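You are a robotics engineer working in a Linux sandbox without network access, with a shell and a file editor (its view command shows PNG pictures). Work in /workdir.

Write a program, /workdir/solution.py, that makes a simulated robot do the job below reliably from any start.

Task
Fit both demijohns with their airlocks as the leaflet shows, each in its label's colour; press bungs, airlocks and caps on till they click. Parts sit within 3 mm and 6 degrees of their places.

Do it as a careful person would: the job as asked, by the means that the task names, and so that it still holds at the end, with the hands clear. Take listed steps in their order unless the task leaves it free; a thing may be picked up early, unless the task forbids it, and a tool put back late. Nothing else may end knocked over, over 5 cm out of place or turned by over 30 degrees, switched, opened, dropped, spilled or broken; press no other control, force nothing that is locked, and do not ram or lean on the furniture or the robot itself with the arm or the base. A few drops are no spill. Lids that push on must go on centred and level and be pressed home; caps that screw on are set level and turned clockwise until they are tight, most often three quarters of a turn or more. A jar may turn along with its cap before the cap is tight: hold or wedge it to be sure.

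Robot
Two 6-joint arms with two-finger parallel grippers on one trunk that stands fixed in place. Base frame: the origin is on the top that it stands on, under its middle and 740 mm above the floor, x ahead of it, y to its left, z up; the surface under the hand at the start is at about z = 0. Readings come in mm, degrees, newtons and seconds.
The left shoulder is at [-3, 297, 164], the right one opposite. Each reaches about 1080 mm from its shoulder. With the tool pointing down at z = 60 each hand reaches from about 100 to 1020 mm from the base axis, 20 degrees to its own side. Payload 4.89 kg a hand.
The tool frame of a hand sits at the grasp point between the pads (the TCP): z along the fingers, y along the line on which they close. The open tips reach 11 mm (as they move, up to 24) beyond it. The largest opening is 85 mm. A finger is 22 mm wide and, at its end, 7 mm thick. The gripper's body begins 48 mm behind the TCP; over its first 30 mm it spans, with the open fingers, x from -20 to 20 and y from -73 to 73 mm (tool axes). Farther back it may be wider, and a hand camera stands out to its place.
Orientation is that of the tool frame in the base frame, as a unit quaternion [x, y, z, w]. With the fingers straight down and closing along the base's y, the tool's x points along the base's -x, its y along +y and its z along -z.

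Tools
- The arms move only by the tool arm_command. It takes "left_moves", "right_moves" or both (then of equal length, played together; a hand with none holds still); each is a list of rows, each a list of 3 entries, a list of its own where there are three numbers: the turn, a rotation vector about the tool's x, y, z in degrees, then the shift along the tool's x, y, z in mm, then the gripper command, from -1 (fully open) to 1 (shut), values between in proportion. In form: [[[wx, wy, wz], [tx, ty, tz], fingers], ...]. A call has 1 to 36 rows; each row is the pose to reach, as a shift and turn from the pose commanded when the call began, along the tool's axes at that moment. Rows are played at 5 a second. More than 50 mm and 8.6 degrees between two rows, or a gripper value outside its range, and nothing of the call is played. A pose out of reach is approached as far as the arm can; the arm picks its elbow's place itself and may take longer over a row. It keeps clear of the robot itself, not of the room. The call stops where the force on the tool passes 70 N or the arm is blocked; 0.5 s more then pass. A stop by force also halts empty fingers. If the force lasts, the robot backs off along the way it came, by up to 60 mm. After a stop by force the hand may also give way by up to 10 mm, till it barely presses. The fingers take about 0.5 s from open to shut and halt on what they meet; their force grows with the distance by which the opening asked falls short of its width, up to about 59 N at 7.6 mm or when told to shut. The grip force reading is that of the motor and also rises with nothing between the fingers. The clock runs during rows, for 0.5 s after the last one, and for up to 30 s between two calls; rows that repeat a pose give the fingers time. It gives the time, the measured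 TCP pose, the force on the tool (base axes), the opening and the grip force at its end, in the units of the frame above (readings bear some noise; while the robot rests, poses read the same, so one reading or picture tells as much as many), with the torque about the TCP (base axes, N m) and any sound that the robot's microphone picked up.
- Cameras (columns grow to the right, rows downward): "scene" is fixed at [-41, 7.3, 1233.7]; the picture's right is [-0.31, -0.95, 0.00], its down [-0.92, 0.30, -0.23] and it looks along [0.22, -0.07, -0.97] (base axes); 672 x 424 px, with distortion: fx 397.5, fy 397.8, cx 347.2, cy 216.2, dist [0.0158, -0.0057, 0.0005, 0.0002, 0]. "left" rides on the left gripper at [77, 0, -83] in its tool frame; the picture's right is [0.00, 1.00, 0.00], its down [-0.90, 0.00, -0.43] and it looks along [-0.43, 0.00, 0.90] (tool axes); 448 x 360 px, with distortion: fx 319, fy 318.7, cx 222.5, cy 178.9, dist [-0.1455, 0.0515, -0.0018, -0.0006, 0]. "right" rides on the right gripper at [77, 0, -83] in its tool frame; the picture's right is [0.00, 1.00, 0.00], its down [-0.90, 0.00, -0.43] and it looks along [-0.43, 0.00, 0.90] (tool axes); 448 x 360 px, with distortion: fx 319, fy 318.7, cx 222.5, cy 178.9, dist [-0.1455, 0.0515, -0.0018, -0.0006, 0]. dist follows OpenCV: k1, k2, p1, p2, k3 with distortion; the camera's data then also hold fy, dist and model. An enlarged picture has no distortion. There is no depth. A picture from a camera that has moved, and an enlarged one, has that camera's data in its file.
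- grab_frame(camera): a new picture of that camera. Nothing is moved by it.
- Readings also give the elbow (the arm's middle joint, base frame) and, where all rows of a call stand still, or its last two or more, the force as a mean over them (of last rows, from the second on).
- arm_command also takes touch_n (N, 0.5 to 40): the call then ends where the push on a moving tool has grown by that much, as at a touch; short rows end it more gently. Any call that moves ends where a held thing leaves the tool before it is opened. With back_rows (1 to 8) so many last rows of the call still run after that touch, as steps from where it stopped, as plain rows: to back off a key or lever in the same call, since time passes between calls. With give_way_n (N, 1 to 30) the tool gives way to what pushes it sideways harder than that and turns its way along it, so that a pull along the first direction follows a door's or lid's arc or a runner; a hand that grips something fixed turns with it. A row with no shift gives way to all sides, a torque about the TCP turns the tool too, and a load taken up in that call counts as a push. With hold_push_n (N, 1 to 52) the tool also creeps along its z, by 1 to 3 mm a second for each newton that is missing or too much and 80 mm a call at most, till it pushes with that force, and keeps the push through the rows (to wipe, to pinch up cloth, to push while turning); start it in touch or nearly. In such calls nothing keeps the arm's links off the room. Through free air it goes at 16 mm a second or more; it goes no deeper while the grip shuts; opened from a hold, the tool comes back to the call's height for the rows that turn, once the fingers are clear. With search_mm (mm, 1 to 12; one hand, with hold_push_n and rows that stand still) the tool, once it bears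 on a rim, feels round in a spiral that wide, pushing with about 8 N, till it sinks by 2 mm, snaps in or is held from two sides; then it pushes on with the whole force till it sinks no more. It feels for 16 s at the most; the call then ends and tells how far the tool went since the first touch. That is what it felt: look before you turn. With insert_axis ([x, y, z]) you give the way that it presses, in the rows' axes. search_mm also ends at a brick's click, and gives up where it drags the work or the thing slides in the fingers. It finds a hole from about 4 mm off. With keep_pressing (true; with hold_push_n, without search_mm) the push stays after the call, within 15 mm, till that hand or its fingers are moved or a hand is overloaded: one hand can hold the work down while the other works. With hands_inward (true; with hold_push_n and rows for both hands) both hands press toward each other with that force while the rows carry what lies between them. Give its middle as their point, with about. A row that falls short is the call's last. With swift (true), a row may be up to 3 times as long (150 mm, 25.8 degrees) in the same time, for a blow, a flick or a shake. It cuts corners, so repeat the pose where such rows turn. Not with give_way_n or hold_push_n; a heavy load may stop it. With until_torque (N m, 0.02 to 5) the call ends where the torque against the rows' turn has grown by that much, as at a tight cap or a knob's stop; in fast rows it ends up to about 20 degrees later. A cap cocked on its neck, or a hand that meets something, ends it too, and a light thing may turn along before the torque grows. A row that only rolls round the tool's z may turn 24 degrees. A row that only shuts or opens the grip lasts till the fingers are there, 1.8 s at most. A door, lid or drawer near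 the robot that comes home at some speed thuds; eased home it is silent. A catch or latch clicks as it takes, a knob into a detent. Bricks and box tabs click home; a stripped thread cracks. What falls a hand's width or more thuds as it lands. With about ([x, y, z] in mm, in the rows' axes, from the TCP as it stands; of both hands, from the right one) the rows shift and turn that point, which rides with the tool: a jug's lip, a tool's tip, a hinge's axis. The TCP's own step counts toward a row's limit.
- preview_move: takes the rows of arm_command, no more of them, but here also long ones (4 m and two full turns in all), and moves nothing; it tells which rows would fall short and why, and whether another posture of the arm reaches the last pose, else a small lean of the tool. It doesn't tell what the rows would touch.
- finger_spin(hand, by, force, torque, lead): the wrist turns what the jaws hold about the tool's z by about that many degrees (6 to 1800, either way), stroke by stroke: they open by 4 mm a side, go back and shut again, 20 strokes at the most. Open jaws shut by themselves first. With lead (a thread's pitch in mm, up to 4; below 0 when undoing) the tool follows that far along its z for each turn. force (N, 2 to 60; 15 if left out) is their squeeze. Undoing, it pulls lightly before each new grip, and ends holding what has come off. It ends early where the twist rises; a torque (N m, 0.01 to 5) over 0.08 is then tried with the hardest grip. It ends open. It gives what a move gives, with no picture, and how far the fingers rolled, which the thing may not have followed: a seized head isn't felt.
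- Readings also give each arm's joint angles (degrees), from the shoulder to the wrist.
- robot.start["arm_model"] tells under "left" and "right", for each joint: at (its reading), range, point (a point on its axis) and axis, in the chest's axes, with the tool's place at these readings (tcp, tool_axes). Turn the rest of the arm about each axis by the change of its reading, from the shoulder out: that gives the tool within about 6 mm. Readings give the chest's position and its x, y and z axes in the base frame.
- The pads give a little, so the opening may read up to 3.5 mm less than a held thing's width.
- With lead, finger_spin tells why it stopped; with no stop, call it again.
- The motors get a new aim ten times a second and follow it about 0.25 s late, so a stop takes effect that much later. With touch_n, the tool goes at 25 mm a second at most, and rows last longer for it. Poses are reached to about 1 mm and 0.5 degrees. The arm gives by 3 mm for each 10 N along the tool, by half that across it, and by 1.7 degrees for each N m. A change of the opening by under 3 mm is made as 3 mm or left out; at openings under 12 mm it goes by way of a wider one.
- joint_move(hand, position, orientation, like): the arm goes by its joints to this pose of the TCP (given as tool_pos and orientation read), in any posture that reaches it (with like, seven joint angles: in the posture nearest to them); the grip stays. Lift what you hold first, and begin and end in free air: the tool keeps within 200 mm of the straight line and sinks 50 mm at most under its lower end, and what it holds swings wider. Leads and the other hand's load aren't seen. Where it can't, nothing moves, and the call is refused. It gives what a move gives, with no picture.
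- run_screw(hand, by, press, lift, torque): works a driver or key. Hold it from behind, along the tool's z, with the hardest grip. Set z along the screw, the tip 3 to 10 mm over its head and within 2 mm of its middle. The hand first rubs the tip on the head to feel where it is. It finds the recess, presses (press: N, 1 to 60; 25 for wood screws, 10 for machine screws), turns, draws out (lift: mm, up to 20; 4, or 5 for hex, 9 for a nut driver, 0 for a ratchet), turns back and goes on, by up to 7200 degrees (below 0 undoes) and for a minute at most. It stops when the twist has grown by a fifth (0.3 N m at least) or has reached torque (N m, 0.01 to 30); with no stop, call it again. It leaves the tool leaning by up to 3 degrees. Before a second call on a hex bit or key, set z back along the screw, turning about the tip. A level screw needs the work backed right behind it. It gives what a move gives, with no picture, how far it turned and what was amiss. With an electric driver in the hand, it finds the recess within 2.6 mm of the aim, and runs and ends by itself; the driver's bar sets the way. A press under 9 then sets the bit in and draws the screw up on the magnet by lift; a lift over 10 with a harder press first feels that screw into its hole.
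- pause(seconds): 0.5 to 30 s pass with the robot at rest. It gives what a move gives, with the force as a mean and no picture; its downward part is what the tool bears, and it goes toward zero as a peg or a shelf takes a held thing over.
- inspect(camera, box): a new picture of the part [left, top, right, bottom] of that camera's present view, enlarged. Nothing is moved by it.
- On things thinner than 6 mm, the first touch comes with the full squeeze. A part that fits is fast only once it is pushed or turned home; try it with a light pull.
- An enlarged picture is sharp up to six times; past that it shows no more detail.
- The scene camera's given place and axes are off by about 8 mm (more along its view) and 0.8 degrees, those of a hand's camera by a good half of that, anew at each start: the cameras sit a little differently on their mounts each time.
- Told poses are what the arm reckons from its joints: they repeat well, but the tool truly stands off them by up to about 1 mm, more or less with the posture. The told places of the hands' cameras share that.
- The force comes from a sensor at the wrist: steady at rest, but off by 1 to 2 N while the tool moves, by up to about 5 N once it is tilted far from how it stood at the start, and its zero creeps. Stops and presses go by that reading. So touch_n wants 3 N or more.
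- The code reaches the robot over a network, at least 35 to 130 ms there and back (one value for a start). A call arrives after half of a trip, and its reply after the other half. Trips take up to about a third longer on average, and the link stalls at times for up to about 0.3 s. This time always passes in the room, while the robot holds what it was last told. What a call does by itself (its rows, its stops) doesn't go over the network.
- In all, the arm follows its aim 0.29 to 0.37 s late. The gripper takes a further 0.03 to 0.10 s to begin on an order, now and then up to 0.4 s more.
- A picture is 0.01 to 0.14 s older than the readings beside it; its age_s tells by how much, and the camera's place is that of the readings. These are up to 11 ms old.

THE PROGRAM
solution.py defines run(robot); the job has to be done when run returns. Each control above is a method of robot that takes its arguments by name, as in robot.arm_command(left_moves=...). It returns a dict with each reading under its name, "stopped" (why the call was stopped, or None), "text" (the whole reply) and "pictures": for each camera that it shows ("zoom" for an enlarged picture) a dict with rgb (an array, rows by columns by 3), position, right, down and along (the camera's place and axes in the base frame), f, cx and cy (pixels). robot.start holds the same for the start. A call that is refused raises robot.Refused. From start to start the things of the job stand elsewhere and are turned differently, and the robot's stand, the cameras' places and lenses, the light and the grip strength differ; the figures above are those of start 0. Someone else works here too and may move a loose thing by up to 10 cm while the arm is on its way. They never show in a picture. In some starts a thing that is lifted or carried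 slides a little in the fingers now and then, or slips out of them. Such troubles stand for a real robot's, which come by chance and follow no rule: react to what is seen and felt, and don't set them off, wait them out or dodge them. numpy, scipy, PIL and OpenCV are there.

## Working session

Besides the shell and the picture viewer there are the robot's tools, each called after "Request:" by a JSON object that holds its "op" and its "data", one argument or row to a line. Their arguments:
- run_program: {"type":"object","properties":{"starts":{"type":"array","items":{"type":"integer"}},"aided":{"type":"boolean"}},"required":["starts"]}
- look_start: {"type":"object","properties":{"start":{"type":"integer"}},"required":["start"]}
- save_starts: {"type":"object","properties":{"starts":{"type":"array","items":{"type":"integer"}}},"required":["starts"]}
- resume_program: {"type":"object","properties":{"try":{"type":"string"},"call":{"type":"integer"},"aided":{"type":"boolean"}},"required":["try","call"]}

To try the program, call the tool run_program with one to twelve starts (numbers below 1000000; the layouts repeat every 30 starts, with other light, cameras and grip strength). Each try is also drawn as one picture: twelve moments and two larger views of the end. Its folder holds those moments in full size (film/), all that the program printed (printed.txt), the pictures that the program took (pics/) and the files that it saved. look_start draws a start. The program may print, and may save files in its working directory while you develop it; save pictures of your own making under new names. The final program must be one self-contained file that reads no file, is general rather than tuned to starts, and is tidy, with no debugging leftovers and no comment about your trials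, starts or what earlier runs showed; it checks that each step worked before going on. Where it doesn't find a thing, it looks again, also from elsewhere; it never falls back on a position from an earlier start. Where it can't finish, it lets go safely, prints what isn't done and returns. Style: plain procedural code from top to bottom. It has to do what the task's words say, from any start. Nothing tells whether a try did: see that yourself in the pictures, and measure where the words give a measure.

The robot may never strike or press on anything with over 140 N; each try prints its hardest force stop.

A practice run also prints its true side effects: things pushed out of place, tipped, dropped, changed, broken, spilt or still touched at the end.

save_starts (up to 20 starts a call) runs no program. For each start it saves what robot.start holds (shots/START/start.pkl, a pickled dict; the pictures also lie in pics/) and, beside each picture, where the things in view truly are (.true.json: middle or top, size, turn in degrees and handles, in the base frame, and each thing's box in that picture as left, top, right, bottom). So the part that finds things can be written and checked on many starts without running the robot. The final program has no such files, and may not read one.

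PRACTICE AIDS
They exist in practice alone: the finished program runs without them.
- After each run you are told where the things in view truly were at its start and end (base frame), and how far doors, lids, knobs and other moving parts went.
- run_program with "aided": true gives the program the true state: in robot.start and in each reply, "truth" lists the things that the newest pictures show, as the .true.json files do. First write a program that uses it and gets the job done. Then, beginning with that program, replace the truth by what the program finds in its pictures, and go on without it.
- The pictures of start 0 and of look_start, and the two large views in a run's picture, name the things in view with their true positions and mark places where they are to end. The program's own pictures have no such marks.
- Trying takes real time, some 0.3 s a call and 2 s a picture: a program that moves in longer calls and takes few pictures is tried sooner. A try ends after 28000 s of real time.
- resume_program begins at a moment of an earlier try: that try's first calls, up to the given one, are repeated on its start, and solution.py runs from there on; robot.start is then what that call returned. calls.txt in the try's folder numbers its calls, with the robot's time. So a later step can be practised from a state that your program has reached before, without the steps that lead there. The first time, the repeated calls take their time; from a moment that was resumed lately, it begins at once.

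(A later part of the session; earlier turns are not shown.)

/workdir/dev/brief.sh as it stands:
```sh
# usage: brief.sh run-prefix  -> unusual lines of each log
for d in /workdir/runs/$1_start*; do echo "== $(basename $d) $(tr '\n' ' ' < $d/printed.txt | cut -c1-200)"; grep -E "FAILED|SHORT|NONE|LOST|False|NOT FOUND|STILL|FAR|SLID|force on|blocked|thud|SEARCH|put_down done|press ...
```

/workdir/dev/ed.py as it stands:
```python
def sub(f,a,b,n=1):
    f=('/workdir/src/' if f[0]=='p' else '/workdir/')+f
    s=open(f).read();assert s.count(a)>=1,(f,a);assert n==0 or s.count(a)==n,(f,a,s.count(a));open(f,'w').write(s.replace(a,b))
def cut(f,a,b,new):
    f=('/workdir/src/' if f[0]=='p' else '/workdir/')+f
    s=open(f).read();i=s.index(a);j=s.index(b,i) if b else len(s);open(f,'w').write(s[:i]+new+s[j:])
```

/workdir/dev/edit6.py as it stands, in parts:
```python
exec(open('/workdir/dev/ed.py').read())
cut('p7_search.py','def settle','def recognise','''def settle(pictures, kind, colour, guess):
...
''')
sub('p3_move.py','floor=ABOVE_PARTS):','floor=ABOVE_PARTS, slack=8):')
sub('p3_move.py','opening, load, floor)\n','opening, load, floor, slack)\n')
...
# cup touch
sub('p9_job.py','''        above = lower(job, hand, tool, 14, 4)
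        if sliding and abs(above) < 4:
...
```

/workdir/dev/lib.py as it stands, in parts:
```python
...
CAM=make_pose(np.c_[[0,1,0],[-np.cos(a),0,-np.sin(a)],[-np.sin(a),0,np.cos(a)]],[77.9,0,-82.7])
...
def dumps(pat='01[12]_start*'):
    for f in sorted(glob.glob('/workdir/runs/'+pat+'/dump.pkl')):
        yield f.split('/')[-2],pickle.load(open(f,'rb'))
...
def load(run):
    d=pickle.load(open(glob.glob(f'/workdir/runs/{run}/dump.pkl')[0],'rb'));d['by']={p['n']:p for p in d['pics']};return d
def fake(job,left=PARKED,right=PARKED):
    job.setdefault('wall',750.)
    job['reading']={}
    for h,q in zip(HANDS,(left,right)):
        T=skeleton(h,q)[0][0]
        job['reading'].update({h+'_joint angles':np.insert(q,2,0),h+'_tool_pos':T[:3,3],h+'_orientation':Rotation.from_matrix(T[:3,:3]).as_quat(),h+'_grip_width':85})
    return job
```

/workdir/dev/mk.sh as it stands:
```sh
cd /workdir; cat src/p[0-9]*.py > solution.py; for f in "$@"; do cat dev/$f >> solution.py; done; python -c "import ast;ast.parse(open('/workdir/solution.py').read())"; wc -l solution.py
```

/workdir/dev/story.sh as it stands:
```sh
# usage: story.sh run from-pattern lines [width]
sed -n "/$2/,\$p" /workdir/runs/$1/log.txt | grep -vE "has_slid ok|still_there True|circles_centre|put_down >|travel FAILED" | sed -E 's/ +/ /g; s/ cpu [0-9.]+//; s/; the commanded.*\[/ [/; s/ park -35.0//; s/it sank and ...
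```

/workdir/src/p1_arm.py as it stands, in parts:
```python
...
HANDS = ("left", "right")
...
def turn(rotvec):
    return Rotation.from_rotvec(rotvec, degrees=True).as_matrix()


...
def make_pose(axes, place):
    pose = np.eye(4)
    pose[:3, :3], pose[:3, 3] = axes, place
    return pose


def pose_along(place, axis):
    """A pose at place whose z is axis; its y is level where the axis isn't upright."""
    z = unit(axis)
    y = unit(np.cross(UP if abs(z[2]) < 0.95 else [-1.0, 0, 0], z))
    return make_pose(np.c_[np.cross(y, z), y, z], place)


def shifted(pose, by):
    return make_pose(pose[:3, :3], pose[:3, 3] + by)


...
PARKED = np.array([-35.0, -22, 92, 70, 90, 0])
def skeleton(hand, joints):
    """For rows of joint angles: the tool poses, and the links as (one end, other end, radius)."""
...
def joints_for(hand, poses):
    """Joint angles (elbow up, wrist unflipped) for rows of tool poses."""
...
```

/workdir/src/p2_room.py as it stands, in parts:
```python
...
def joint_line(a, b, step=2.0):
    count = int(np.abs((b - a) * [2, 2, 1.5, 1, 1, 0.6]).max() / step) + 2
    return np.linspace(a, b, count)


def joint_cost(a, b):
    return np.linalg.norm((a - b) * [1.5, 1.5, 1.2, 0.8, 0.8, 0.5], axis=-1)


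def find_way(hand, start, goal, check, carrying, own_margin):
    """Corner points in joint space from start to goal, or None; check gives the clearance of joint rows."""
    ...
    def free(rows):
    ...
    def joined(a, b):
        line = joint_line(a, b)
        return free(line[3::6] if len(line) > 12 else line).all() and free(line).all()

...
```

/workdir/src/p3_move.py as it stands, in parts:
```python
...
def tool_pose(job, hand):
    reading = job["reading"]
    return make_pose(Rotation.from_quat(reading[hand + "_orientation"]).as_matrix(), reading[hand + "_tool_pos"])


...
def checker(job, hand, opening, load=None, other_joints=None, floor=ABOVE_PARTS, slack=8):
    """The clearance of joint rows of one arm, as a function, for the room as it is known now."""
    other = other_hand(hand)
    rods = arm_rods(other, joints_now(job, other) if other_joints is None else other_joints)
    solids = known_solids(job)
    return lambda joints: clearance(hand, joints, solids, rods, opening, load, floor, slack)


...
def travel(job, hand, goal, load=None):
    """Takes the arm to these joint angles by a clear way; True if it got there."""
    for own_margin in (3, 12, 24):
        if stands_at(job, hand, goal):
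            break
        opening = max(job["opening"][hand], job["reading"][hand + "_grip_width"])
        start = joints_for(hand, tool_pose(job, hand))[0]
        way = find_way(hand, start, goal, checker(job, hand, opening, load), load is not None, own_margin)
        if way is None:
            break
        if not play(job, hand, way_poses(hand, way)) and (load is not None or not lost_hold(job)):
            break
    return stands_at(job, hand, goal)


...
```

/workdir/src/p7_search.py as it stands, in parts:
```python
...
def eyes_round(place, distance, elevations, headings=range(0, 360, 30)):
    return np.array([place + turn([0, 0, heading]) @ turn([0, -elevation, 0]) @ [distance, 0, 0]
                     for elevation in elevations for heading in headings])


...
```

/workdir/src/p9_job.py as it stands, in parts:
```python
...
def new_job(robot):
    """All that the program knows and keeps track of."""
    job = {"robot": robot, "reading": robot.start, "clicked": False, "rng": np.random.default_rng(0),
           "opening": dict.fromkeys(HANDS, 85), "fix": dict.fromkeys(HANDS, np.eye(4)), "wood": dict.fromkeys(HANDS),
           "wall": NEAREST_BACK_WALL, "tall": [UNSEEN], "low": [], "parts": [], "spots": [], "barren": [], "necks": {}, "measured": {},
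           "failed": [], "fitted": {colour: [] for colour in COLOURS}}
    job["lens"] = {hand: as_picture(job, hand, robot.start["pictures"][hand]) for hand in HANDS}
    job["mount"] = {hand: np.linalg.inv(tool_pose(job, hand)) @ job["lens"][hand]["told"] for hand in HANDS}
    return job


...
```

```bash
cd /workdir && sed -E 's/ +/ /g' runs/029_start69/log.txt | cut -c1-190 | awk '/fit > red cup/{f=1} f' | head -60; grep recognise runs/029_start69/log.txt | head -12 | sed -E 's/ +/ /g' | cut -c1-170; sh dev/brief.sh 029 130 6
```

```text
[ 398.8] fit > red cup
[ 398.8] choose_plan left w21 cost 5.8 direct True grip [ 0. 0. 35.] pitch 0.0 open 41 lean 0 park -35.0 #166 cpu 1.9
[ 408.0] still_there True [243.1 220.6 18. ] tilt 0 hd 0 m 1.14/427 err [0.1 0.6 0. ] Ttilt 0 #169 cpu 0.1
[ 413.7] still_there False [243.1 220.6 18. ] tilt 0 hd 0 m -0.93/439 err [90.1 25.6 0. ] Ttilt 0 #171 cpu 0.1
[ 416.6] pick_up NONE #172 cpu 0.2
[ 416.6] choose_plan left w21 cost 5.3 direct True grip [ 0. 0. 35.] pitch 0.0 open 41 lean 0 park -35.0 #172 cpu 0.7
[ 420.2] still_there True [335.4 480.8 18. ] tilt 0 hd 0 m 1.09/426 err [-0.6 0.8 0. ] Ttilt 0 #174 cpu 0.1
[ 426.0] still_there True [335.4 480.5 18. ] tilt 0 hd 0 m 0.99/437 err [-0.6 0.5 0. ] Ttilt 0 #176 cpu 0.1
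[ 441.2] lower above -0.5 w 20.9 F [0.1, -0.3, 1.2] #182 cpu 0.0
[ 447.5] circles_centre [320.2 116. 268. ] d [0.1 0.1 0. ] plain 0.48 r15 #186 cpu 0.1
[ 447.5] circles_centre [320.1 117.1 259. ] d [-0.1 1.1 0. ] plain 0.74 r9.3 #186 cpu 0.0
[ 447.5] cup_offset [-0.1 1.1 -0. ] err [0. 1. 0.] Ttilt 0 #186 cpu 0.2
[ 457.7] circles_centre [320.3 116. 268. ] d [0.2 0.1 0. ] plain 0.47 r15 #191 cpu 0.1
[ 457.7] circles_centre [320.2 117.2 259. ] d [-0.1 1.2 0. ] plain 0.75 r9.3 #191 cpu 0.0
[ 457.7] cup_offset [-0.1 1.2 -0. ] err [0. 1.1 0. ] Ttilt 0 #191 cpu 0.2
[ 457.7] centre_cup 0.0 #191 cpu 0.4
[ 457.7] fit === red cup True #191 cpu 3.5
[ 457.7] fit > green cup
[ 504.4] note_loose_things spots 56 #212 cpu 1.4
[ 518.9] recognise None cup [153.7 195.9 18. ] tilt 0 hd 0 m [126. 83.] err [0.7 0.9 0. ] Ttilt 0 #216 cpu 1.3
[ 518.9] find_mouth [153.7 195.9 18. ] tilt 0 hd 0 err [0.7 0.9 0. ] Ttilt 0 votes [0.23, 0.24] #216 cpu 0.0
[ 518.9] choose_plan left w21 cost 8.7 direct True grip [-6. 0. 35.] pitch 15.0 open 41 lean 15 park -35.0 #216 cpu 1.4
[ 518.9] travel FAILED right [-35. -22. 92. 70. 90. 0.] from [48.6 47.3 58.7 59.9 54.2 71.1] #216 cpu 2.4
[ 518.9] travel FAILED right [-35. -22. 92. 70. 90. 0.] from [48.6 47.3 58.7 59.9 54.2 71.1] #216 cpu 2.3
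[ 518.9] pick_up NONE #216 cpu 4.8
[ 518.9] choose_plan left w21 cost 23.8 direct True grip [-6. 0. 35.] pitch 15.0 open 41 lean 15 park -35.0 #216 cpu 1.4
[ 518.9] travel FAILED right [-35. -22. 92. 70. 90. 0.] from [48.6 47.3 58.7 59.9 54.2 71.1] #216 cpu 2.3
[ 518.9] travel FAILED right [-35. -22. 92. 70. 90. 0.] from [48.6 47.3 58.7 59.9 54.2 71.1] #216 cpu 2.4
[ 518.9] pick_up NONE #216 cpu 4.7
[ 518.9] choose_plan left w21 cost 39.0 direct True grip [-6. 0. 35.] pitch 15.0 open 41 lean 15 park -35.0 #216 cpu 1.9
[ 518.9] travel FAILED right [-35. -22. 92. 70. 90. 0.] from [48.6 47.3 58.7 59.9 54.2 71.1] #216 cpu 2.4
[ 518.9] travel FAILED right [-35. -22. 92. 70. 90. 0.] from [48.6 47.3 58.7 59.9 54.2 71.1] #216 cpu 2.4
[ 518.9] pick_up NONE #216 cpu 4.8
[ 518.9] choose_plan left w21 cost 2.1 direct False grip [-3. 0. 27.5] pitch 15.0 open 41 lean 15 park -35.0 #216 cpu 4.5
[ 518.9] travel FAILED right [-35. -22. 92. 70. 90. 0.] from [48.6 47.3 58.7 59.9 54.2 71.1] #216 cpu 2.4
[ 518.9] travel FAILED right [-35. -22. 92. 70. 90. 0.] from [48.6 47.3 58.7 59.9 54.2 71.1] #216 cpu 2.6
[ 518.9] pick_up NONE #216 cpu 5.0
[ 518.9] choose_plan left w21 cost 17.2 direct False grip [ 3. 0. 27.5] pitch -15.0 open 41 lean 15 park -35.0 #216 cpu 4.9
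[ 518.9] travel FAILED right [-35. -22. 92. 70. 90. 0.] from [48.6 47.3 58.7 59.9 54.2 71.1] #216 cpu 2.4
[ 518.9] travel FAILED right [-35. -22. 92. 70. 90. 0.] from [48.6 47.3 58.7 59.9 54.2 71.1] #216 cpu 2.3
[ 518.9] pick_up NONE #216 cpu 4.7
[ 518.9] choose_plan left w21 cost 54.1 direct True grip [ 6. 0. 35.] pitch -15.0 open 41 lean 15 park -35.0 #216 cpu 4.2
[ 518.9] travel FAILED right [-35. -22. 92. 70. 90. 0.] from [48.6 47.3 58.7 59.9 54.2 71.1] #216 cpu 2.6
[ 518.9] travel FAILED right [-35. -22. 92. 70. 90. 0.] from [48.6 47.3 58.7 59.9 54.2 71.1] #216 cpu 2.3
[ 518.9] pick_up NONE #216 cpu 4.9
[ 518.9] choose_plan left w21 cost 32.3 direct False grip [-3. 0. 27.5] pitch 15.0 open 41 lean 15 park -35.0 #216 cpu 5.0
[ 518.9] travel FAILED right [-35. -22. 92. 70. 90. 0.] from [48.6 47.3 58.7 59.9 54.2 71.1] #216 cpu 2.5
[ 518.9] travel FAILED right [-35. -22. 92. 70. 90. 0.] from [48.6 47.3 58.7 59.9 54.2 71.1] #216 cpu 2.6
[ 518.9] pick_up NONE #216 cpu 5.1
[ 518.9] choose_plan left w21 cost 69.2 direct True grip [ 0. 0. 35.] pitch 0.0 open 41 lean 0 park -35.0 #216 cpu 4.8
[ 518.9] travel FAILED right [-35. -22. 92. 70. 90. 0.] from [48.6 47.3 58.7 59.9 54.2 71.1] #216 cpu 2.4
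[ 518.9] travel FAILED right [-35. -22. 92. 70. 90. 0.] from [48.6 47.3 58.7 59.9 54.2 71.1] #216 cpu 2.6
[ 518.9] pick_up NONE #216 cpu 5.0
[ 518.9] choose_plan left w21 cost 47.3 direct False grip [-3. 0. 21.5] pitch 30.0 open 41 lean 30 park -35.0 #216 cpu 5.5
[ 518.9] travel FAILED right [-35. -22. 92. 70. 90. 0.] from [48.6 47.3 58.7 59.9 54.2 71.1] #216 cpu 2.4
[ 518.9] travel FAILED right [-35. -22. 92. 70. 90. 0.] from [48.6 47.3 58.7 59.9 54.2 71.1] #216 cpu 2.4
[ 518.9] pick_up NONE #216 cpu 4.8
[ 518.9] choose_plan left w21 cost 84.3 direct True grip [ 0. 0. 35.] pitch 0.0 open 41 lean 0 park -35.0 #216 cpu 4.4
[ 518.9] travel FAILED right [-35. -22. 92. 70. 90. 0.] from [48.6 47.3 58.7 59.9 54.2 71.1] #216 cpu 2.4
[ 518.9] travel FAILED right [-35. -22. 92. 70. 90. 0.] from [48.6 47.3 58.7 59.9 54.2 71.1] #216 cpu 2.4
[ 76.0] recognise red cap [ 490.1 -236.6 6. ] tilt 0 hd 0 m [93. 93.] err [ 0.1 -0.6 0. ] Ttilt 0 #31 cpu 1.0
[ 89.8] recognise red bung [143.3 213.8 15.1] tilt 0 hd 0 m [98. 97.] err [0.3 0.8 0.1] Ttilt 0 #35 cpu 1.0
[ 101.6] recognise green airlock [ 449.8 -175.4 19.1] tilt 88 hd -179 m [94. 77.] err [-0.2 0.6 1.1] Ttilt 90 #39 cpu 1.4
[ 110.8] recognise red airlock [ 290.1 -333.9 18.2] tilt 90 hd -12 m [90. 87.] err [-0.9 0.1 0.2] Ttilt 90 #43 cpu 1.2
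[ 123.9] recognise green bung [435.3 352.2 15.1] tilt 0 hd 0 m [95. 94.] err [0.3 0.2 0.1] Ttilt 0 #47 cpu 0.8
[ 135.9] recognise green cap [ 71.9 -183.7 6. ] tilt 0 hd 0 m [91. 94.] err [-0.1 0.3 0. ] Ttilt 0 #51 cpu 1.1
[ 147.2] recognise None cup [243.2 221. 18. ] tilt 0 hd 0 m [149. 74.] err [0.2 1. 0. ] Ttilt 0 #55 cpu 1.5
[ 155.9] recognise None cup [335.2 480.2 18. ] tilt 0 hd 0 m [117. 128.] err [-0.8 0.2 0. ] Ttilt 0 #59 cpu 1.5
[ 518.9] recognise None cup [153.7 195.9 18. ] tilt 0 hd 0 m [126. 83.] err [0.7 0.9 0. ] Ttilt 0 #216 cpu 1.3
== 029_start60 Both demijohns are fitted. calls 248 pics 70 cpu 41 clock 599.0 
[ 208.3] SEARCH [ 0.1 -1.1 -11.2] it sank and bears again, or is held from
[ 259.4] SEARCH [-1. 0.8 -9.8] it sank and bears again, or is held from
[ 339.7] SEARCH [ -3.4 0.2 -19.4] 
[ 388.6] SEARCH [ -0.4 -0.5 -18.7] it sank and bears again, or is held fro
== 029_start61 Both demijohns are fitted. calls 258 pics 76 cpu 49 clock 614.0 
[ 195.2] SEARCH [-1.3 -0.5 -9.4] it sank and bears again, or is held from
[ 226.5] still_there False [421.8 191.3 15.1] tilt 0 hd 0 m -1.00/1630 err [-60.2 -56.7 -2.9] Ttilt 61 #91
[ 229.4] pick_up NONE #92
[ 289.7] SEARCH [ -0.6 1.1 -10.3] 
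[ 552.1] SEARCH [-1.3 -1.5 -4.9] it sank and bears again, or is held fro
== 029_start62 Both demijohns are fitted. calls 251 pics 70 cpu 44 clock 623.6 
[ 199.6] SEARCH [ 0.2 -1.4 -9.4] it sank and bears again, or is held from
[ 257.6] SEARCH [ -0.1 0. -11.4] it sank and bears again, or is held from
[ 330.9] SEARCH [ -2.7 0.6 -10.7] 
[ 402.0] SEARCH [ 0.7 -0.8 -16.6] 
== 029_start63 Both demijohns are fitted. calls 250 pics 70 cpu 42 clock 594.3 
[ 196.5] SEARCH [ -0.4 -0.1 -10.6] it sank and bears again, or is held from
[ 253.2] SEARCH [ 1.5 0.9 -9.1] it sank and bears again, or is held from
[ 308.9] SEARCH [ 0. -0.7 -17.2] it sank and bears again, or is held fro
[ 372.4] SEARCH [ 1.8 -0.9 -20.1] it sank and bears again, or is held fro
== 029_start64 Both demijohns are fitted. calls 292 pics 87 cpu 54 clock 678.0 
[ 71.6] recognise NONE at [189. -81.2 28. ] white (2 pics) #31
[ 176.1] still_there False [409.2 430.7 15.1] tilt 0 hd 0 m -1.00/1620 err [ 34.2 -64.3 -2.9] Ttilt 61 #70
[ 179.0] pick_up NONE #71
[ 224.5] SEARCH [-1. 0.2 -9.8] it sank and bears again, or is held from
[ 339.8] SEARCH [ -1.3 -0.5 -18.8] it sank and bears again, or is held fro
[ 370.4] !! FAR 159 ["an: row 20 (row 20: the arm would meet the robot's body; short by 6.0 mm and 2.0 degrees)"]
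== 029_start65 Both demijohns are fitted. calls 282 pics 84 cpu 47 clock 635.8 
[ 148.0] still_there False [440.3 244.3 15.1] tilt 0 hd 0 m -1.00/1601 err [-81.7 28.3 0.1] Ttilt 0 #65
[ 150.8] pick_up NONE #66
[ 189.6] SEARCH [ 0.4 -0.8 -10.3] it sank and bears again, or is held fro
[ 243.5] SEARCH [ 0.6 -0.3 -10. ] it sank and bears again, or is held fro
[ 306.5] SEARCH [ -1.2 -2.3 -19.5] 
[ 363.9] SEARCH [ 0.4 -0.6 -16.8] it sank and bears again, or is held fro
== 029_start66 Both demijohns are fitted. calls 280 pics 83 cpu 45 clock 653.8 
[ 187.2] SEARCH [ -0.6 -0.8 -10. ] it sank and bears again, or is held fro
[ 251.6] SEARCH [ 1. -1.1 -9.4] it sank and bears again, or is held from
[ 348.4] travel FAILED right [-19.7 3.4 123.3 11.4 37.5 159.5] from [ 37.7 -29. 144.1 116.8 93.9 47.1] #150
[ 414.9] SEARCH [ 0.6 -0.1 -15.3] 
[ 603.4] SEARCH [-0.6 -1.3 -3.9] it sank and bears again, or is held fro
[ 618.0] SEARCH [-0.7 -1.4 -3.8] it sank and bears again, or is held fro
== 029_start67 Both demijohns are fitted. calls 251 pics 70 cpu 39 clock 557.5 
[ 178.7] SEARCH [-1.1 0.5 -9.9] it sank and bears again, or is held fro
[ 288.2] SEARCH [ -0.2 -1.9 -19.8] it sank and bears again, or is held from
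== 029_start68 Both demijohns are fitted. calls 325 pics 99 cpu 64 clock 764.0 
[ 245.6] SEARCH [ 1.6 -1.4 -9.7] 
[ 349.6] still_there False [ 279.8 -262. 19.1] tilt 90 hd -173 m 0.04/615 err [-0.2 -1. 1.1] Ttilt 90 #141
[ 352.4] pick_up NONE #142
[ 417.2] put_down done #167
[ 469.1] follow SHORT [ -7.7 5.2 -30.5] [1.0, -0.5, -0.3] #185
[ 470.6] pick_up NONE #186
== 029_start69 Not done: cup on the green demijohn, cap on the green demijohn calls 239 pics 77 cpu 148 clock 601.7 
[ 250.9] SEARCH [ 0.4 -1.1 -9.3] it sank and bears again, or is held from
[ 327.6] SEARCH [ -0.1 0.1 -15.2] 
[ 413.7] still_there False [243.1 220.6 18. ] tilt 0 hd 0 m -0.93/439 err [90.1 25.6 0. ] Ttilt 0 #171
[ 416.6] pick_up NONE #172
[ 518.9] travel FAILED right [-35. -22. 92. 70. 90. 0.] from [48.6 47.3 58.7 59.9 54.2 71.1] #216
[ 518.9] travel FAILED right [-35. -22. 92. 70. 90. 0.] from [48.6 47.3 58.7 59.9 54.2 71.1] #216
== 029_start70 Both demijohns are fitted. calls 284 pics 80 cpu 54 clock 675.5 
[ 112.9] travel FAILED right [116.4 -0.2 131.2 80.7 120.1 19.2] from [ 59.8 15.6 115.7 68.9 102.5 -28.1] #45
[ 112.9] travel FAILED right [120.9 5.3 130.2 80.2 127.5 -44.1] from [ 59.8 15.6 115.7 68.9 102.5 -28.1] #45
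[ 112.9] travel FAILED right [125.5 3.7 132.1 79.4 125.4 -0.1] from [ 59.8 15.6 115.7 68.9 102.5 -28.1] #45
[ 198.0] SEARCH [-0.5 -0.3 -9.9] it sank and bears again, or is held from
[ 316.2] put_down done #128
[ 382.8] SEARCH [ -3.3 -0.7 -18.7] 
== 029_start71 Both demijohns are fitted. calls 265 pics 76 cpu 42 clock 647.7 
[ 254.9] SEARCH [ 0. -0.8 -10. ] 
[ 315.4] SEARCH [ 1.2 -1.4 -15.8] it sank and bears again, or is held fro
[ 350.2] still_there False [ 314.7 -506.1 18.2] tilt 90 hd 38 m -1.00/1077 err [-9.3 72.9 0.2] Ttilt 90 #143
[ 353.0] pick_up NONE #144
[ 409.4] SEARCH [ 0. -0.9 -16.8] 
[ 565.1] SEARCH [ 1.1 -1.8 -5. ] it sank and bears again, or is held fro
```

```bash
cd /workdir && cat src/p2_room.py; sed -n 1,146p src/p1_arm.py | grep -n "def \|^[A-Z_]* =" ; grep -n "FAILED" runs/029_start69/log.txt | sed -E 's/ +/ /g' | cut -c1-150 | awk '{k=$5 $6 $7 $8; if(!(k in s)){s[k]=1; print}}'
```

```text
# ---------------------------------------------------------------- keeping clear

def box(pose, half):
    return {"pose": pose, "half": np.array(half, float)}


def drum(pose, radius, low, high):
    middle = make_pose(pose[:3, :3], apply(pose, [0, 0, (low + high) / 2]))
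    return {"pose": middle, "half": np.array([radius, (high - low) / 2])}


def solid_distance(solid, points):
    local = (points - solid["pose"][:3, 3]) @ solid["pose"][:3, :3]
    if len(solid["half"]) == 2:
        local = np.stack([np.hypot(local[..., 0], local[..., 1]), local[..., 2]], -1)
    over = np.abs(local) - solid["half"]
    return np.sqrt((np.maximum(over, 0) ** 2).sum(-1)) + np.minimum(over.max(-1), 0)


def rod_distance(a, b, points):
    along, offset = (b - a)[:, None], points - a[:, None]
    share = np.clip((offset * along).sum(-1) / (along * along).sum(-1), 0, 1)
    return np.sqrt(((offset - share[..., None] * along) ** 2).sum(-1))


MAST = [drum(np.eye(4), 46, 0, 100), box(make_pose(np.eye(3), [-20, 0, 105]), [98, 27, 20]),
        drum(pose_along([-5, 0, 100], [-140, 0, 660]), 30, 0, 720),
        box(make_pose(np.eye(3), [-110, 0, 1050]), [130, 90, 260])]
CUPBOARD = box(make_pose(np.eye(3), [1110, 980, 1170]), [500, 1250, 500])
SIDE_WALL = box(make_pose(np.eye(3), [0, -1290, 0]), [2000, 500, 2000])
NEAREST_BACK_WALL = 750.0
OVER_BENCH, IN_ROOM = [[-20, -640, 0], [680, 640, 480]], [[-60, -1200, 0], [900, 1200, 800]]


def clearance(hand, joints, solids, other, opening, load, floor, slack):
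    """For rows of joint angles: the room left to the things around, and to the robot's own limits.

    The arm's links count as thicker by slack against the things around."""
    joints = np.atleast_2d(joints)
    own = 2 * np.minimum(joints - JOINT_LOW, JOINT_HIGH - joints).min(1)
    room = np.full(len(joints), -1.0)
    valid = own > -8
    if not valid.any():
        return room, own
    tools, links = skeleton(hand, joints[valid])
    balls = hand_balls(opening) if load is None else np.vstack([hand_balls(opening), load])
    points = balls[:, :3] @ tools[:, :3, :3].transpose(0, 2, 1) + tools[:, None, :3, 3]
    radii = balls[:, 3]
    near_self = [(rod_distance(*links["fore"][:2], points) - radii).min(1) - links["fore"][2] - 4]
    for name, count in (("link", 3), ("wrist", 3), ("fore", 8), ("elbow", 3), ("upper", 8)):
        if name == "wrist":
            for a, b, radius in (links["foot"], links["shoulder"], links["upper"]):
                near_self.append((rod_distance(a, b, points) - radii).min(1) - radius - 29)
        a, b, radius = links[name]
        points = np.hstack([points, a[:, None] + np.linspace(0, 1, count)[:, None] * (b - a)[:, None]])
        radii = np.r_[radii, np.full(count, radius + 2.0)]
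    for a, b, radius in other:
        near_self.append((rod_distance(a, b, points) - radii).min(1) - radius - 30)
    own[valid] = np.minimum(own[valid], np.min(near_self, 0))
    gaps = np.minimum(points[..., 2] - radii - floor, 60)
    radii = radii + slack * (np.arange(len(radii)) >= len(balls))
    flat, flat_gaps, flat_radii = points.reshape(-1, 3), gaps.reshape(-1), np.tile(radii, len(points))
    for solid in solids + MAST + [CUPBOARD, SIDE_WALL]:
        top = solid["pose"][2, 3] + np.linalg.norm(solid["half"])
        low = np.flatnonzero(flat[:, 2] - flat_radii < top + 40)
        flat_gaps[low] = np.minimum(flat_gaps[low], solid_distance(solid, flat[low]) - flat_radii[low])
    room[valid] = gaps.min(1)
    return room, own


def arm_rods(hand, joints):
    """A resting arm as rods that the other arm keeps clear of."""
    tools, links = skeleton(hand, joints)
    parts = [([0, 0, -260], [0, 0, -100], 44), ([0, -55, -70], [0, 55, -70], 22),
             ([0, -48, -5], [0, 48, -5], 22), ([0, 0, -110], [85, 0, -100], 22)]
    return list(links.values()) + [(apply(tools[0], [a]), apply(tools[0], [b]), r) for a, b, r in parts]


def joint_line(a, b, step=2.0):
    count = int(np.abs((b - a) * [2, 2, 1.5, 1, 1, 0.6]).max() / step) + 2
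    return np.linspace(a, b, count)


def joint_cost(a, b):
    return np.linalg.norm((a - b) * [1.5, 1.5, 1.2, 0.8, 0.8, 0.5], axis=-1)


def find_way(hand, start, goal, check, carrying, own_margin):
    """Corner points in joint space from start to goal, or None; check gives the clearance of joint rows."""
    ends = np.array([start, goal])
    end_room, end_own = check(ends)
    end_tools = skeleton(hand, ends)[0]
    if end_own[1] < -4:
        return None
    bounds = np.vstack([OVER_BENCH if carrying else IN_ROOM, end_tools[:, :3, 3] - 10, end_tools[:, :3, 3] + 10])
    low, high = bounds.min(0), bounds.max(0)

    def free(rows):
        room, own = check(rows)
        tools = skeleton(hand, rows)[0]
        need_room, need_own = 22.0, own_margin
        for k in (0, 1):
            away = np.linalg.norm(tools[:, :3, 3] - end_tools[k, :3, 3], axis=1) + joint_cost(rows, ends[k])
            need_room = np.minimum(need_room, end_room[k] - 1 + 0.12 * away)
            need_own = np.minimum(need_own, end_own[k] - 1.5 + 0.04 * away)
        return (room >= need_room) & (own >= need_own) & ((tools[:, :3, 3] > low) & (tools[:, :3, 3] < high)).all(1)

    def joined(a, b):
        line = joint_line(a, b)
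        return free(line[3::6] if len(line) > 12 else line).all() and free(line).all()

    if joined(start, goal):
        return [start, goal]
    rng = np.random.default_rng(0)
    from_start, from_goal, tried = [], [], set()
    for spread in (10, 18, 28, 40, 55):
        vias = start + rng.uniform(0, 1, (70, 1)) * (goal - start) + rng.normal(0, spread, (70, 6))
        raised = [shifted(tool, [rng.normal(spread, spread), rng.normal(0, spread), rng.uniform(30, 300)])
                  for tool in end_tools for _ in range(15)]
        vias = np.vstack([vias, joints_for(hand, raised)])
        vias = vias[free(vias)]
        for via in vias[np.argsort(joint_cost(vias, start) + joint_cost(vias, goal))][:30]:
            first, second = joined(start, via), joined(via, goal)
            if first and second:
                return [start, via, goal]
            from_start += [via] * bool(first)
            from_goal += [via] * bool(second)
        pairs = sorted((joint_cost(start, a) + joint_cost(a, b) + joint_cost(b, goal), i, j)
                       for i, a in enumerate(from_start) for j, b in enumerate(from_goal) if (i, j) not in tried)
        for _, i, j in pairs[:40]:
            tried.add((i, j))
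            if joined(from_start[i], from_goal[j]):
                return [start, from_start[i], from_goal[j], goal]
    return None
9:HANDS = ("left", "right")
10:UP = np.array([0.0, 0.0, 1.0])
15:def unit(v):
20:def turn(rotvec):
24:def turn_of(axes):
28:def angle_between(a, b):
32:def make_pose(axes, place):
38:def pose_along(place, axis):
45:def shifted(pose, by):
49:def apply(pose, points):
53:def between(a, b, share):
58:def apart(a, b):
63:def ring(count):
71:ARM_FOOT = np.array([60.0, -420.0, 164.0])
73:TOOL_AT_ZERO = np.array([[-1.0, 0, 0], [0, 0, 1], [0, 1, 0]])
74:MIRROR = np.diag([1.0, -1, 1, 1])
75:JOINT_LOW = np.array([-165.0, -90, 15, -62, 14, -171])
76:JOINT_HIGH = np.array([165.0, 105, 161, 268, 165, 171])
77:PARKED = np.array([-35.0, -22, 92, 70, 90, 0])
80:def skeleton(hand, joints):
109:def joints_for(hand, poses):
131:def tip_reach(opening):
136:def hand_balls(opening):
96:[ 518.9] travel FAILED right [-35. -22. 92. 70. 90. 0.] from [48.6 47.3 58.7 59.9 54.2 71.1] #216 cpu 2.4
```

```bash
cd /workdir && cat > /tmp/t.py <<'E'
exec(open('/workdir/dev/lib.py').read())
d=load('029_start69');job=d['job'];p=d['by'][216];print(p['joints'])
job=fake(job,*p['joints'])
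job['parts']=[q for q in job['parts']]
print([(q['kind'],q['pose'][:3,3]) for q in job['parts']])
hand='right';start=joints_for(hand,tool_pose(job,hand))[0];print(start,tool_pose(job,hand)[:3,3])
ck=checker(job,hand,85)
print(ck(np.array([start,PARKED])))
line=joint_line(start,PARKED,8);r,o=ck(line)
for q,a,b in zip(line,r,o): print(q,skeleton(hand,q)[0][0][:3,3],round(a),round(b))
print({k:(v[0][0],v[1][0],v[2]) for k,v in skeleton(hand,start)[1].items()})
for n in (213,214,215,216):
    if n in d['by']: print(n,d['by'][n]['joints'])
E
python /tmp/t.py; sed -n 76,146p src/p1_arm.py
```

```text
[array([-34.9, -21.8,  91.9,  69.8,  90. ,   0.2]), array([48.6, 47.3, 58.7, 59.9, 54.2, 71.1])]
[('cap', array([  71.94, -183.65,    6.  ])), ('cup', array([153.66, 195.93,  18.  ]))]
[48.6 47.3 58.7 59.9 54.2 71.1] [261.37 225.1  136.01]
(array([26.83, 60.  ]), array([32.58, 71.64]))
[48.6 47.3 58.7 59.9 54.2 71.1] [261.37 225.1  136.01] 27 33
[44.62 44.   60.29 60.38 55.9  67.71] [303.5  199.12 159.26] -4 62
[40.64 40.7  61.87 60.86 57.61 64.33] [342.41 169.8  181.8 ] -15 63
[36.66 37.4  63.46 61.34 59.31 60.94] [377.85 137.53 203.61] 8 63
[32.68 34.1  65.04 61.82 61.02 57.56] [409.59 102.72 224.66] 52 64
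[28.7  30.8  66.63 62.3  62.72 54.17] [437.46  65.81 244.92] 60 64
[24.71 27.5  68.21 62.79 64.43 50.79] [461.35  27.22 264.36] 60 65
[20.73 24.2  69.8  63.27 66.13 47.4 ] [481.17 -12.6  282.98] 60 65
[16.75 20.9  71.39 63.75 67.84 44.01] [496.9  -53.21 300.74] 60 66
[12.77 17.6  72.97 64.23 69.54 40.63] [508.57 -94.2  317.63] 60 67
[ 8.79 14.3  74.56 64.71 71.25 37.24] [ 516.23 -135.13  333.64] 57 67
[ 4.81 11.   76.14 65.19 72.95 33.86] [ 519.99 -175.63  348.76] 40 68
[ 0.83  7.7  77.73 65.67 74.66 30.47] [ 520.01 -215.29  362.97] 22 68
[-3.15  4.4  79.31 66.15 76.36 27.09] [ 516.46 -253.79  376.28] 27 69
[-7.13  1.1  80.9  66.63 78.07 23.7 ] [ 509.55 -290.79  388.67] 52 69
[-11.11  -2.2   82.49  67.11  79.77  20.31] [ 499.53 -325.99  400.16] 60 70
[-15.1   -5.5   84.07  67.6   81.48  16.93] [ 486.67 -359.15  410.73] 60 71
[-19.08  -8.8   85.66  68.08  83.18  13.54] [ 471.24 -390.02  420.39] 60 71
[-23.06 -12.1   87.24  68.56  84.89  10.16] [ 453.55 -418.44  429.16] 60 72
[-27.04 -15.4   88.83  69.04  86.59   6.77] [ 433.92 -444.23  437.02] 60 72
[-31.02 -18.7   90.41  69.52  88.3    3.39] [ 412.66 -467.3   444.01] 60 72
[-35. -22.  92.  70.  90.   0.] [ 390.1  -487.56  450.13] 60 72
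{'foot': (array([  60., -420.,    0.]), array([  60., -420.,  172.]), 74), 'shoulder': (array([  31.5 , -394.87,  164.  ]), array([ -58.52, -315.51,  164.  ]), 62), 'upper': (array([ -43.52, -328.74,  164.  ]), array([163.04, -94.45, 452.22]), 52), 'elbow': (array([ 251.55, -172.49,  452.22]), array([154.04, -86.51, 452.22]), 60), 'fore': (array([ 261.3 , -181.08,  452.22]), array([510.49, 101.57, 344.17]), 42), 'wrist': (array([525.5 ,  88.34, 344.17]), array([420.48, 180.93, 344.17]), 44), 'link': (array([406.06, 175.15, 358.58]), array([461.09, 237.57, 272.11]), 42)}
214 [array([-34.9, -21.8,  91.9,  69.8,  90. ,   0.2]), array([ 47.3,   5.7, 121.4, 131. ,  55.6,  10.4])]
216 [array([-34.9, -21.8,  91.9,  69.8,  90. ,   0.2]), array([48.6, 47.3, 58.7, 59.9, 54.2, 71.1])]
JOINT_HIGH = np.array([165.0, 105, 161, 268, 165, 171])
PARKED = np.array([-35.0, -22, 92, 70, 90, 0])


def skeleton(hand, joints):
    """For rows of joint angles: the tool poses, and the links as (one end, other end, radius)."""
    q = np.radians(np.atleast_2d(joints))
    swing = Rotation.from_euler("z", q[:, :1]).as_matrix()
    out, side = swing[:, :, 0], swing[:, :, 1]
    pitch = q[:, 1] + q[:, 2] - q[:, 3]
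    upper, fore, link = (np.sin(a)[:, None] * out + np.cos(a)[:, None] * UP
                         for a in (q[:, 1], q[:, 1] + q[:, 2], pitch + np.pi / 2))
    foot = np.tile(ARM_FOOT, (len(q), 1))
    elbow = foot + UPPER_ARM * upper
    wrist = elbow + FOREARM * fore
    centre = wrist + WRIST_SIDE * side + WRIST_LINK * link
    tools = np.tile(np.eye(4), (len(q), 1, 1))
    bend = Rotation.from_euler("YXY", np.c_[pitch, -q[:, 4], q[:, 5]]).as_matrix()
    tools[:, :3, :3] = swing @ bend @ TOOL_AT_ZERO
    tools[:, :3, 3] = centre + WRIST_TO_TCP * tools[:, :3, 2]
    links = {"foot": (foot - 164 * UP, foot + 8 * UP, 74),
             "shoulder": (foot + 38 * side, foot + 158 * side, 62),
             "upper": (foot + 138 * side, elbow + 138 * side, 52),
             "elbow": (elbow + 20 * side, elbow + 150 * side, 60),
             "fore": (elbow + 7 * side, wrist + 7 * side, 42),
             "wrist": (wrist - 13 * side, wrist + 127 * side, 44),
             "link": (centre - 120 * link, centre, 42)}
    if hand == "left":
        tools = MIRROR @ tools @ MIRROR
        links = {name: (a * [1, -1, 1], b * [1, -1, 1], r) for name, (a, b, r) in links.items()}
    return tools, links


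def joints_for(hand, poses):
    """Joint angles (elbow up, wrist unflipped) for rows of tool poses."""
    poses = np.asarray(poses).reshape(-1, 4, 4)
    if hand == "left":
        poses = MIRROR @ poses @ MIRROR
    centre = poses[:, :3, 3] - WRIST_TO_TCP * poses[:, :3, 2] - ARM_FOOT
    span = np.maximum(np.hypot(centre[:, 0], centre[:, 1]), WRIST_SIDE)
    swing = np.arctan2(centre[:, 1], centre[:, 0]) - np.arcsin(WRIST_SIDE / span)
    bend = Rotation.from_euler("z", -swing[:, None]).as_matrix() @ poses[:, :3, :3] @ TOOL_AT_ZERO.T
    pitch = np.arctan2(-bend[:, 0, 1], -bend[:, 2, 1])
    out = np.sqrt(span ** 2 - WRIST_SIDE ** 2) - WRIST_LINK * np.cos(pitch)
    up = centre[:, 2] + WRIST_LINK * np.sin(pitch)
    fold = (out ** 2 + up ** 2 - UPPER_ARM ** 2 - FOREARM ** 2) / (2 * UPPER_ARM * FOREARM)
    elbow = np.arccos(np.clip(fold, -1, 1))
    lean = np.arctan2(out, up) - np.arctan2(FOREARM * np.sin(elbow), UPPER_ARM + FOREARM * np.cos(elbow))
    q = np.degrees(np.c_[swing, lean, elbow, lean + elbow - pitch, np.arccos(np.clip(bend[:, 1, 1], -1, 1)),
                         np.arctan2(-bend[:, 1, 0], bend[:, 1, 2])])
    q[span < WRIST_SIDE + 25, 2] = 180
    middle = (JOINT_LOW + JOINT_HIGH) / 2
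    return (q - middle + 180) % 360 + middle - 180


def tip_reach(opening):
    """How far the fingertips stand beyond the TCP at this opening."""
    return np.sqrt(57.5 ** 2 - (opening / 2 - 5.5) ** 2) - 33


def hand_balls(opening):
    """The hand as balls (x, y, z, radius with its margin) in the tool frame."""
    tip, y = tip_reach(opening), opening / 2
    finger = [(x, y + 3.5, tip - back, 4.7) for x in (-7.5, 0, 7.5) for back in (3.5, 13, 23, 33)]
    finger += [(0, y + 8, tip - back, 8) for back in (14, 26, 38)]
    finger += [(x, y + 19, tip - 46, 14) for x in (-6, 6)]
    finger += [(x, y / 2 + 10, tip / 2 - 58, 12) for x in (-9, 9)]
    finger += [(0, y / 2 + 39, tip - 66, 19), (0, 56, -80, 21), (0, 17, -68, 24)]
    body = [(0, 0, z, 44) for z in (-112, -140, -170, -205, -242, -268)]
    body += [(85, 0, -100, 25), (55, 0, -114, 14), (-44, 0, -102, 28)]
    return np.array(finger + [(x, -y, z, r) for x, y, z, r in finger] + body, float)
```

```bash
cd /workdir && cp src/p2_room.py /tmp/p2_old.py && cat > /tmp/e.py <<'E'
exec(open('/workdir/dev/ed.py').read())
cut('p2_room.py','''    if joined(start, goal):
''',None,'''    def grown(tree, via):
        """A way from the tree's root to via, by one of the tree's ways; or None."""
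        ways = sorted(tree, key=lambda way: joint_cost(way[-1], via) + 12 * len(way))
        for way in tree[:1] + [way for way in ways[:2] if len(way) > 1]:
            if joined(way[-1], via):
                tree.append(way + [via])
                return tree[-1]
        return None

    if joined(start, goal):
        return [start, goal]
    trees = [[start]], [[goal]]
    for spread in (10, 18, 28, 40, 55, 10, 18, 28):
        along = start + rng.uniform(0, 1, (70, 1)) * (goal - start)
        branches = [tree[k][-1] for tree in trees for k in rng.integers(len(tree), size=15)]
        raised = [shifted(tool, [rng.normal(spread, spread), rng.normal(0, spread), rng.uniform(30, 300)])
                  for tool in end_tools for _ in range(15)]
        vias = np.vstack([np.vstack([along, branches]) + rng.normal(0, spread, (100, 6)), joints_for(hand, raised), trail])
        vias = vias[free(vias)]
        for via in vias[np.argsort(joint_cost(vias, start) + joint_cost(vias, goal))][:40]:
            first, second = (grown(tree, via) for tree in trees)
            if first and second:
                return first + second[-2::-1]
    return None
''')
sub('p2_room.py','''def find_way(hand, start, goal, check, carrying, own_margin):
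    """Corner points in joint space from start to goal, or None; check gives the clearance of joint rows."""''','''def find_way(hand, start, goal, check, carrying, own_margin, trail, rng):
    """Corner points in joint space from start to goal, or None.

    check gives the clearance of joint rows; trail holds corners that the arm has come by."""''')
sub('p3_move.py','''        way = find_way(hand, start, goal, checker(job, hand, opening, load), load is not None, own_margin)
        if way is None:
            break
''','''        check = checker(job, hand, opening, load)
        way = find_way(hand, start, goal, check, load is not None, own_margin, job["trail"][hand][-8:], job["rng"])
        if way is None:
            break
        job["trail"][hand] += way[1:]
''')
sub('p9_job.py','''"failed": [], "fitted"''','''"failed": [], "trail": {hand: [PARKED] for hand in HANDS}, "fitted"''')
E
python /tmp/e.py; cat > dev/w2.py <<'E'
exec(open('/workdir/dev/lib.py').read())
new=find_way
src=open('/tmp/p2_old.py').read();exec(src[src.index('def find_way'):].replace('def find_way','def old'))
rng=np.random.default_rng(int(sys.argv[1]));res=[]
def length(w): return sum(joint_cost(a,b) for a,b in zip(w,w[1:]))
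def test(job,hand,a,b,tag=''):
    ck=checker(job,hand,85,other_joints=PARKED);row=[]
    for f in (lambda:old(hand,a,b,ck,False,3),lambda:new(hand,a,b,ck,False,3,[PARKED],rng)):
        t=time.process_time();w=f();row+=[np.nan if w is None else length(w),0 if w is None else len(w),time.process_time()-t]
    if row[1]!=2: res.append(row)
    if tag: print(tag,np.array(row))
d=load('029_start69');job=fake(d['job'])
for _ in range(3): test(job,'right',np.array([48.6,47.3,58.7,59.9,54.2,71.1]),PARKED,'69')
rolls=[make_pose(turn([0,0,r]),[0,0,0]) for r in range(0,360,30)]
for name,d in list(dumps('029_start*'))[int(sys.argv[1])::2]:
    job=fake(d['job']);k=0
    while k<14:
        hand=HANDS[rng.integers(2)];place=np.array([rng.uniform(50,600),rng.uniform(-450,450),15]);eyes=eyes_round(place,260,(50,65,80))
        J=joints_for(hand,[pose_along(e,place-e)@r@np.linalg.inv(CAM) for e in eyes for r in rolls])
        room,own=checker(job,hand,85,other_joints=PARKED,floor=60)(J);ok=np.flatnonzero((room>20)&(own>8)&(room<35))
        if len(ok): k+=1;test(job,hand,J[rng.choice(ok)],PARKED)
R=np.array(res);both=~np.isnan(R[:,0]+R[:,3])
print(len(R),'fail old/new',np.isnan(R[:,0]).sum(),np.isnan(R[:,3]).sum(),'mean',R[both].mean(0),'max',R[both].max(0),'cpu all',R[:,[2,5]].mean(0),R[:,[2,5]].max(0))
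E
(python dev/w2.py 0 > /tmp/a.txt 2>&1 &  python dev/w2.py 1 > /tmp/b.txt 2>&1; wait); cat /tmp/a.txt /tmp/b.txt
```

```text
69 [203.66   4.     2.14 199.77   3.     0.97]
69 [203.66   4.     1.99 194.37   5.     0.28]
69 [203.66   4.     2.02 218.08   5.     0.76]
55 fail old/new 2 0 mean [181.16   3.25   0.54 184.25   3.79   0.39] max [239.26   4.     2.14 239.81   6.     1.23] cpu all [0.61 0.42] [3.06 2.26]
69 [203.66   4.     2.17 208.34   4.     1.05]
69 [203.66   4.     2.15 201.68   5.     0.62]
69 [203.66   4.     1.97 200.73   4.     0.42]
44 fail old/new 0 0 mean [192.21   3.3    0.64 192.99   3.64   0.53] max [324.72   4.     2.55 339.95   6.     3.52] cpu all [0.64 0.53] [2.55 3.52]
```

```bash
cd /workdir && sed -E 's/ +/ /g; s/ cpu [0-9.]+//' runs/029_start66/log.txt | cut -c1-170 | tail -22; sed -E 's/ +/ /g; s/ cpu [0-9.]+//' runs/029_start68/log.txt | cut -c1-170 | awk '$2+0>325 && $2+0<500' | head -40; sh dev/mk.sh tail.py
```

```text
[ 572.1] fit === red cap True #242
[ 572.1] fit > green cap
[ 572.1] choose_plan right w42 cost 7.8 direct True grip [-3. 0. 20.] pitch 15.0 open 62 lean 15 park -35.0 #242
[ 577.7] still_there True [ 296.2 -419.3 6. ] tilt 0 hd 0 m 0.94/1459 err [ 1.2 -0.3 0. ] Ttilt 0 #244
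[ 583.4] still_there True [ 296.3 -419.5 6. ] tilt 0 hd 0 m 0.91/1565 err [ 1.3 -0.5 0. ] Ttilt 0 #246
[ 585.1] has_slid ok gain 0.04 [-2.9 -0. 20. ] pitch 14.8 w 40.8 tilt 0 err [ 0.8 -0. 0. ] Ttilt 0 #248
[ 588.1] has_slid ok gain 0.00 [-2.9 -0. 20. ] pitch 14.8 w 40.8 tilt 0 err [ 0.2 0.1 -0.1] Ttilt 0 #250
[ 591.5] has_slid ok gain 0.11 [-2.9 -0. 20. ] pitch 14.8 w 40.8 tilt 0 err [ 0.6 -1.2 4.3] Ttilt 0 #252
[ 598.3] lower above 9.4 w 40.8 F [0.1, -1.4, 0.4] #255
[ 603.4] SEARCH [-0.6 -1.3 -3.9] it sank and bears again, or is held fro
[ 605.4] has_slid ok gain 0.11 [-2.9 -0. 20. ] pitch 14.8 w 40.8 tilt 1 err [ 0.3 -0.5 4.6] Ttilt 1 #258
[ 605.4] has_slid ok gain 0.11 [-2.9 -0. 20. ] pitch 14.8 w 40.8 tilt 1 err [ 0.3 -0.5 4.6] Ttilt 1 #259
[ 612.4] lower above 9.3 w 40.8 F [-0.1, -4.1, -1.1] #262
[ 618.0] SEARCH [-0.7 -1.4 -3.8] it sank and bears again, or is held fro
[ 620.0] has_slid ok gain 0.13 [-2.9 -0. 20. ] pitch 14.8 w 40.8 tilt 1 err [ 0.1 -0.7 3.9] Ttilt 1 #265
[ 620.0] has_slid ok gain 0.12 [-2.9 -0. 20. ] pitch 14.8 w 40.8 tilt 1 err [ 0.1 -0.7 3.9] Ttilt 1 #266
[ 626.8] lower above 10.7 w 40.8 F [0.6, -2.0, 0.7] #269
[ 632.3] SEARCH [-0.7 -1.5 -5.3] it sank and bears again, or is held fro
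[ 642.8] lower above 0.7 w 19.6 F [0.4, 0.5, 1.9] #275
[ 648.7] !! call 278 ['heard: snap']
[ 650.5] press_home -0.5236425918660643 #279
[ 650.5] fit === green cap True #279
[ 344.1] still_there True [ 279.8 -262. 19.1] tilt 90 hd -173 m 0.76/750 err [-0.2 -1. 1.1] Ttilt 90 #139
[ 349.6] still_there False [ 279.8 -262. 19.1] tilt 90 hd -173 m 0.04/615 err [-0.2 -1. 1.1] Ttilt 90 #141
[ 352.4] pick_up NONE #142
[ 373.5] recognise green airlock [ 281.4 -260.8 19.2] tilt 91 hd -174 m [78. 93.] err [1.4 0.2 1.2] Ttilt 90 #151
[ 373.5] choose_plan left w10 cost 36.3 direct False grip [36. 0. 14.] pitch 75.0 open 15 lean 22 park 60.0 #151
[ 387.6] still_there True [ 281.7 -260.4 19.2] tilt 91 hd -174 m 0.96/1281 err [1.7 0.6 1.2] Ttilt 90 #154
[ 393.1] still_there True [ 281.3 -260. 19.2] tilt 91 hd -172 m 0.89/962 err [1.3 1. 1.2] Ttilt 90 #156
[ 394.9] has_slid ok gain 0.05 [36.7 0. 13.7] pitch 74.6 w 9.6 tilt 91 err [1.4 0.6 1.1] Ttilt 90 #158
[ 397.7] put_down > 
[ 397.7] has_slid ok gain 0.02 [36.7 0. 13.7] pitch 74.6 w 9.6 tilt 91 err [1.7 0.9 0.8] Ttilt 91 #160
[ 405.1] has_slid ok gain 0.04 [36.7 0. 13.7] pitch 74.6 w 9.6 tilt 90 err [-1.1 0.3 0.3] Ttilt 90 #162
[ 413.1] lower above -0.7 w 9.6 F [0.1, -0.5, 0.2] #165
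[ 417.2] put_down done #167
[ 443.2] recognise green airlock [344.4 400.3 18.9] tilt 90 hd -30 m [97. 90.] err [ 0.4 -0.7 0.9] Ttilt 90 #176
[ 443.2] choose_plan left w36 cost 7.1 direct True grip [24. 0. 29.] pitch -60.0 open 56 lean 30 park -35.0 #176
[ 459.4] still_there True [345.4 400.9 18.9] tilt 90 hd -30 m 0.97/1138 err [ 1.4 -0.1 0.9] Ttilt 90 #180
[ 464.9] still_there True [345.2 401.3 18.9] tilt 90 hd -30 m 0.96/1217 err [1.2 0.3 0.9] Ttilt 90 #182
[ 467.1] has_slid ok gain 0.06 [24.3 -0. 29.5] pitch -59.8 w 36.0 tilt 90 err [1.3 0.4 0.9] Ttilt 90 #184
[ 469.1] !! call 185 stopped in row 7 (left hand): the held thing left the tool; the commanded pose is now the measured one []
[ 469.1] follow SHORT [ -7.7 5.2 -30.5] [1.0, -0.5, -0.3] #185
[ 470.6] pick_up NONE #186
[ 485.3] recognise green airlock [406.2 365.2 18.2] tilt 90 hd -33 m [81. 93.] err [0.2 1.2 0.2] Ttilt 90 #194
[ 485.3] choose_plan left w36 cost 7.2 direct True grip [13.5 0. 18.5] pitch -75.0 open 56 lean 15 park -35.0 #194
[ 491.0] still_there True [406.7 364.7 18.2] tilt 90 hd -32 m 0.94/1226 err [0.7 0.7 0.2] Ttilt 90 #196
[ 496.5] still_there True [407. 364.7 18.2] tilt 90 hd -32 m 0.92/1342 err [1. 0.7 0.2] Ttilt 90 #198
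[ 498.1] has_slid ok gain 0.05 [13.5 -0. 18.8] pitch -74.9 w 35.2 tilt 90 err [ 1.2 -0.1 0.2] Ttilt 90 #200
1880 solution.py
```

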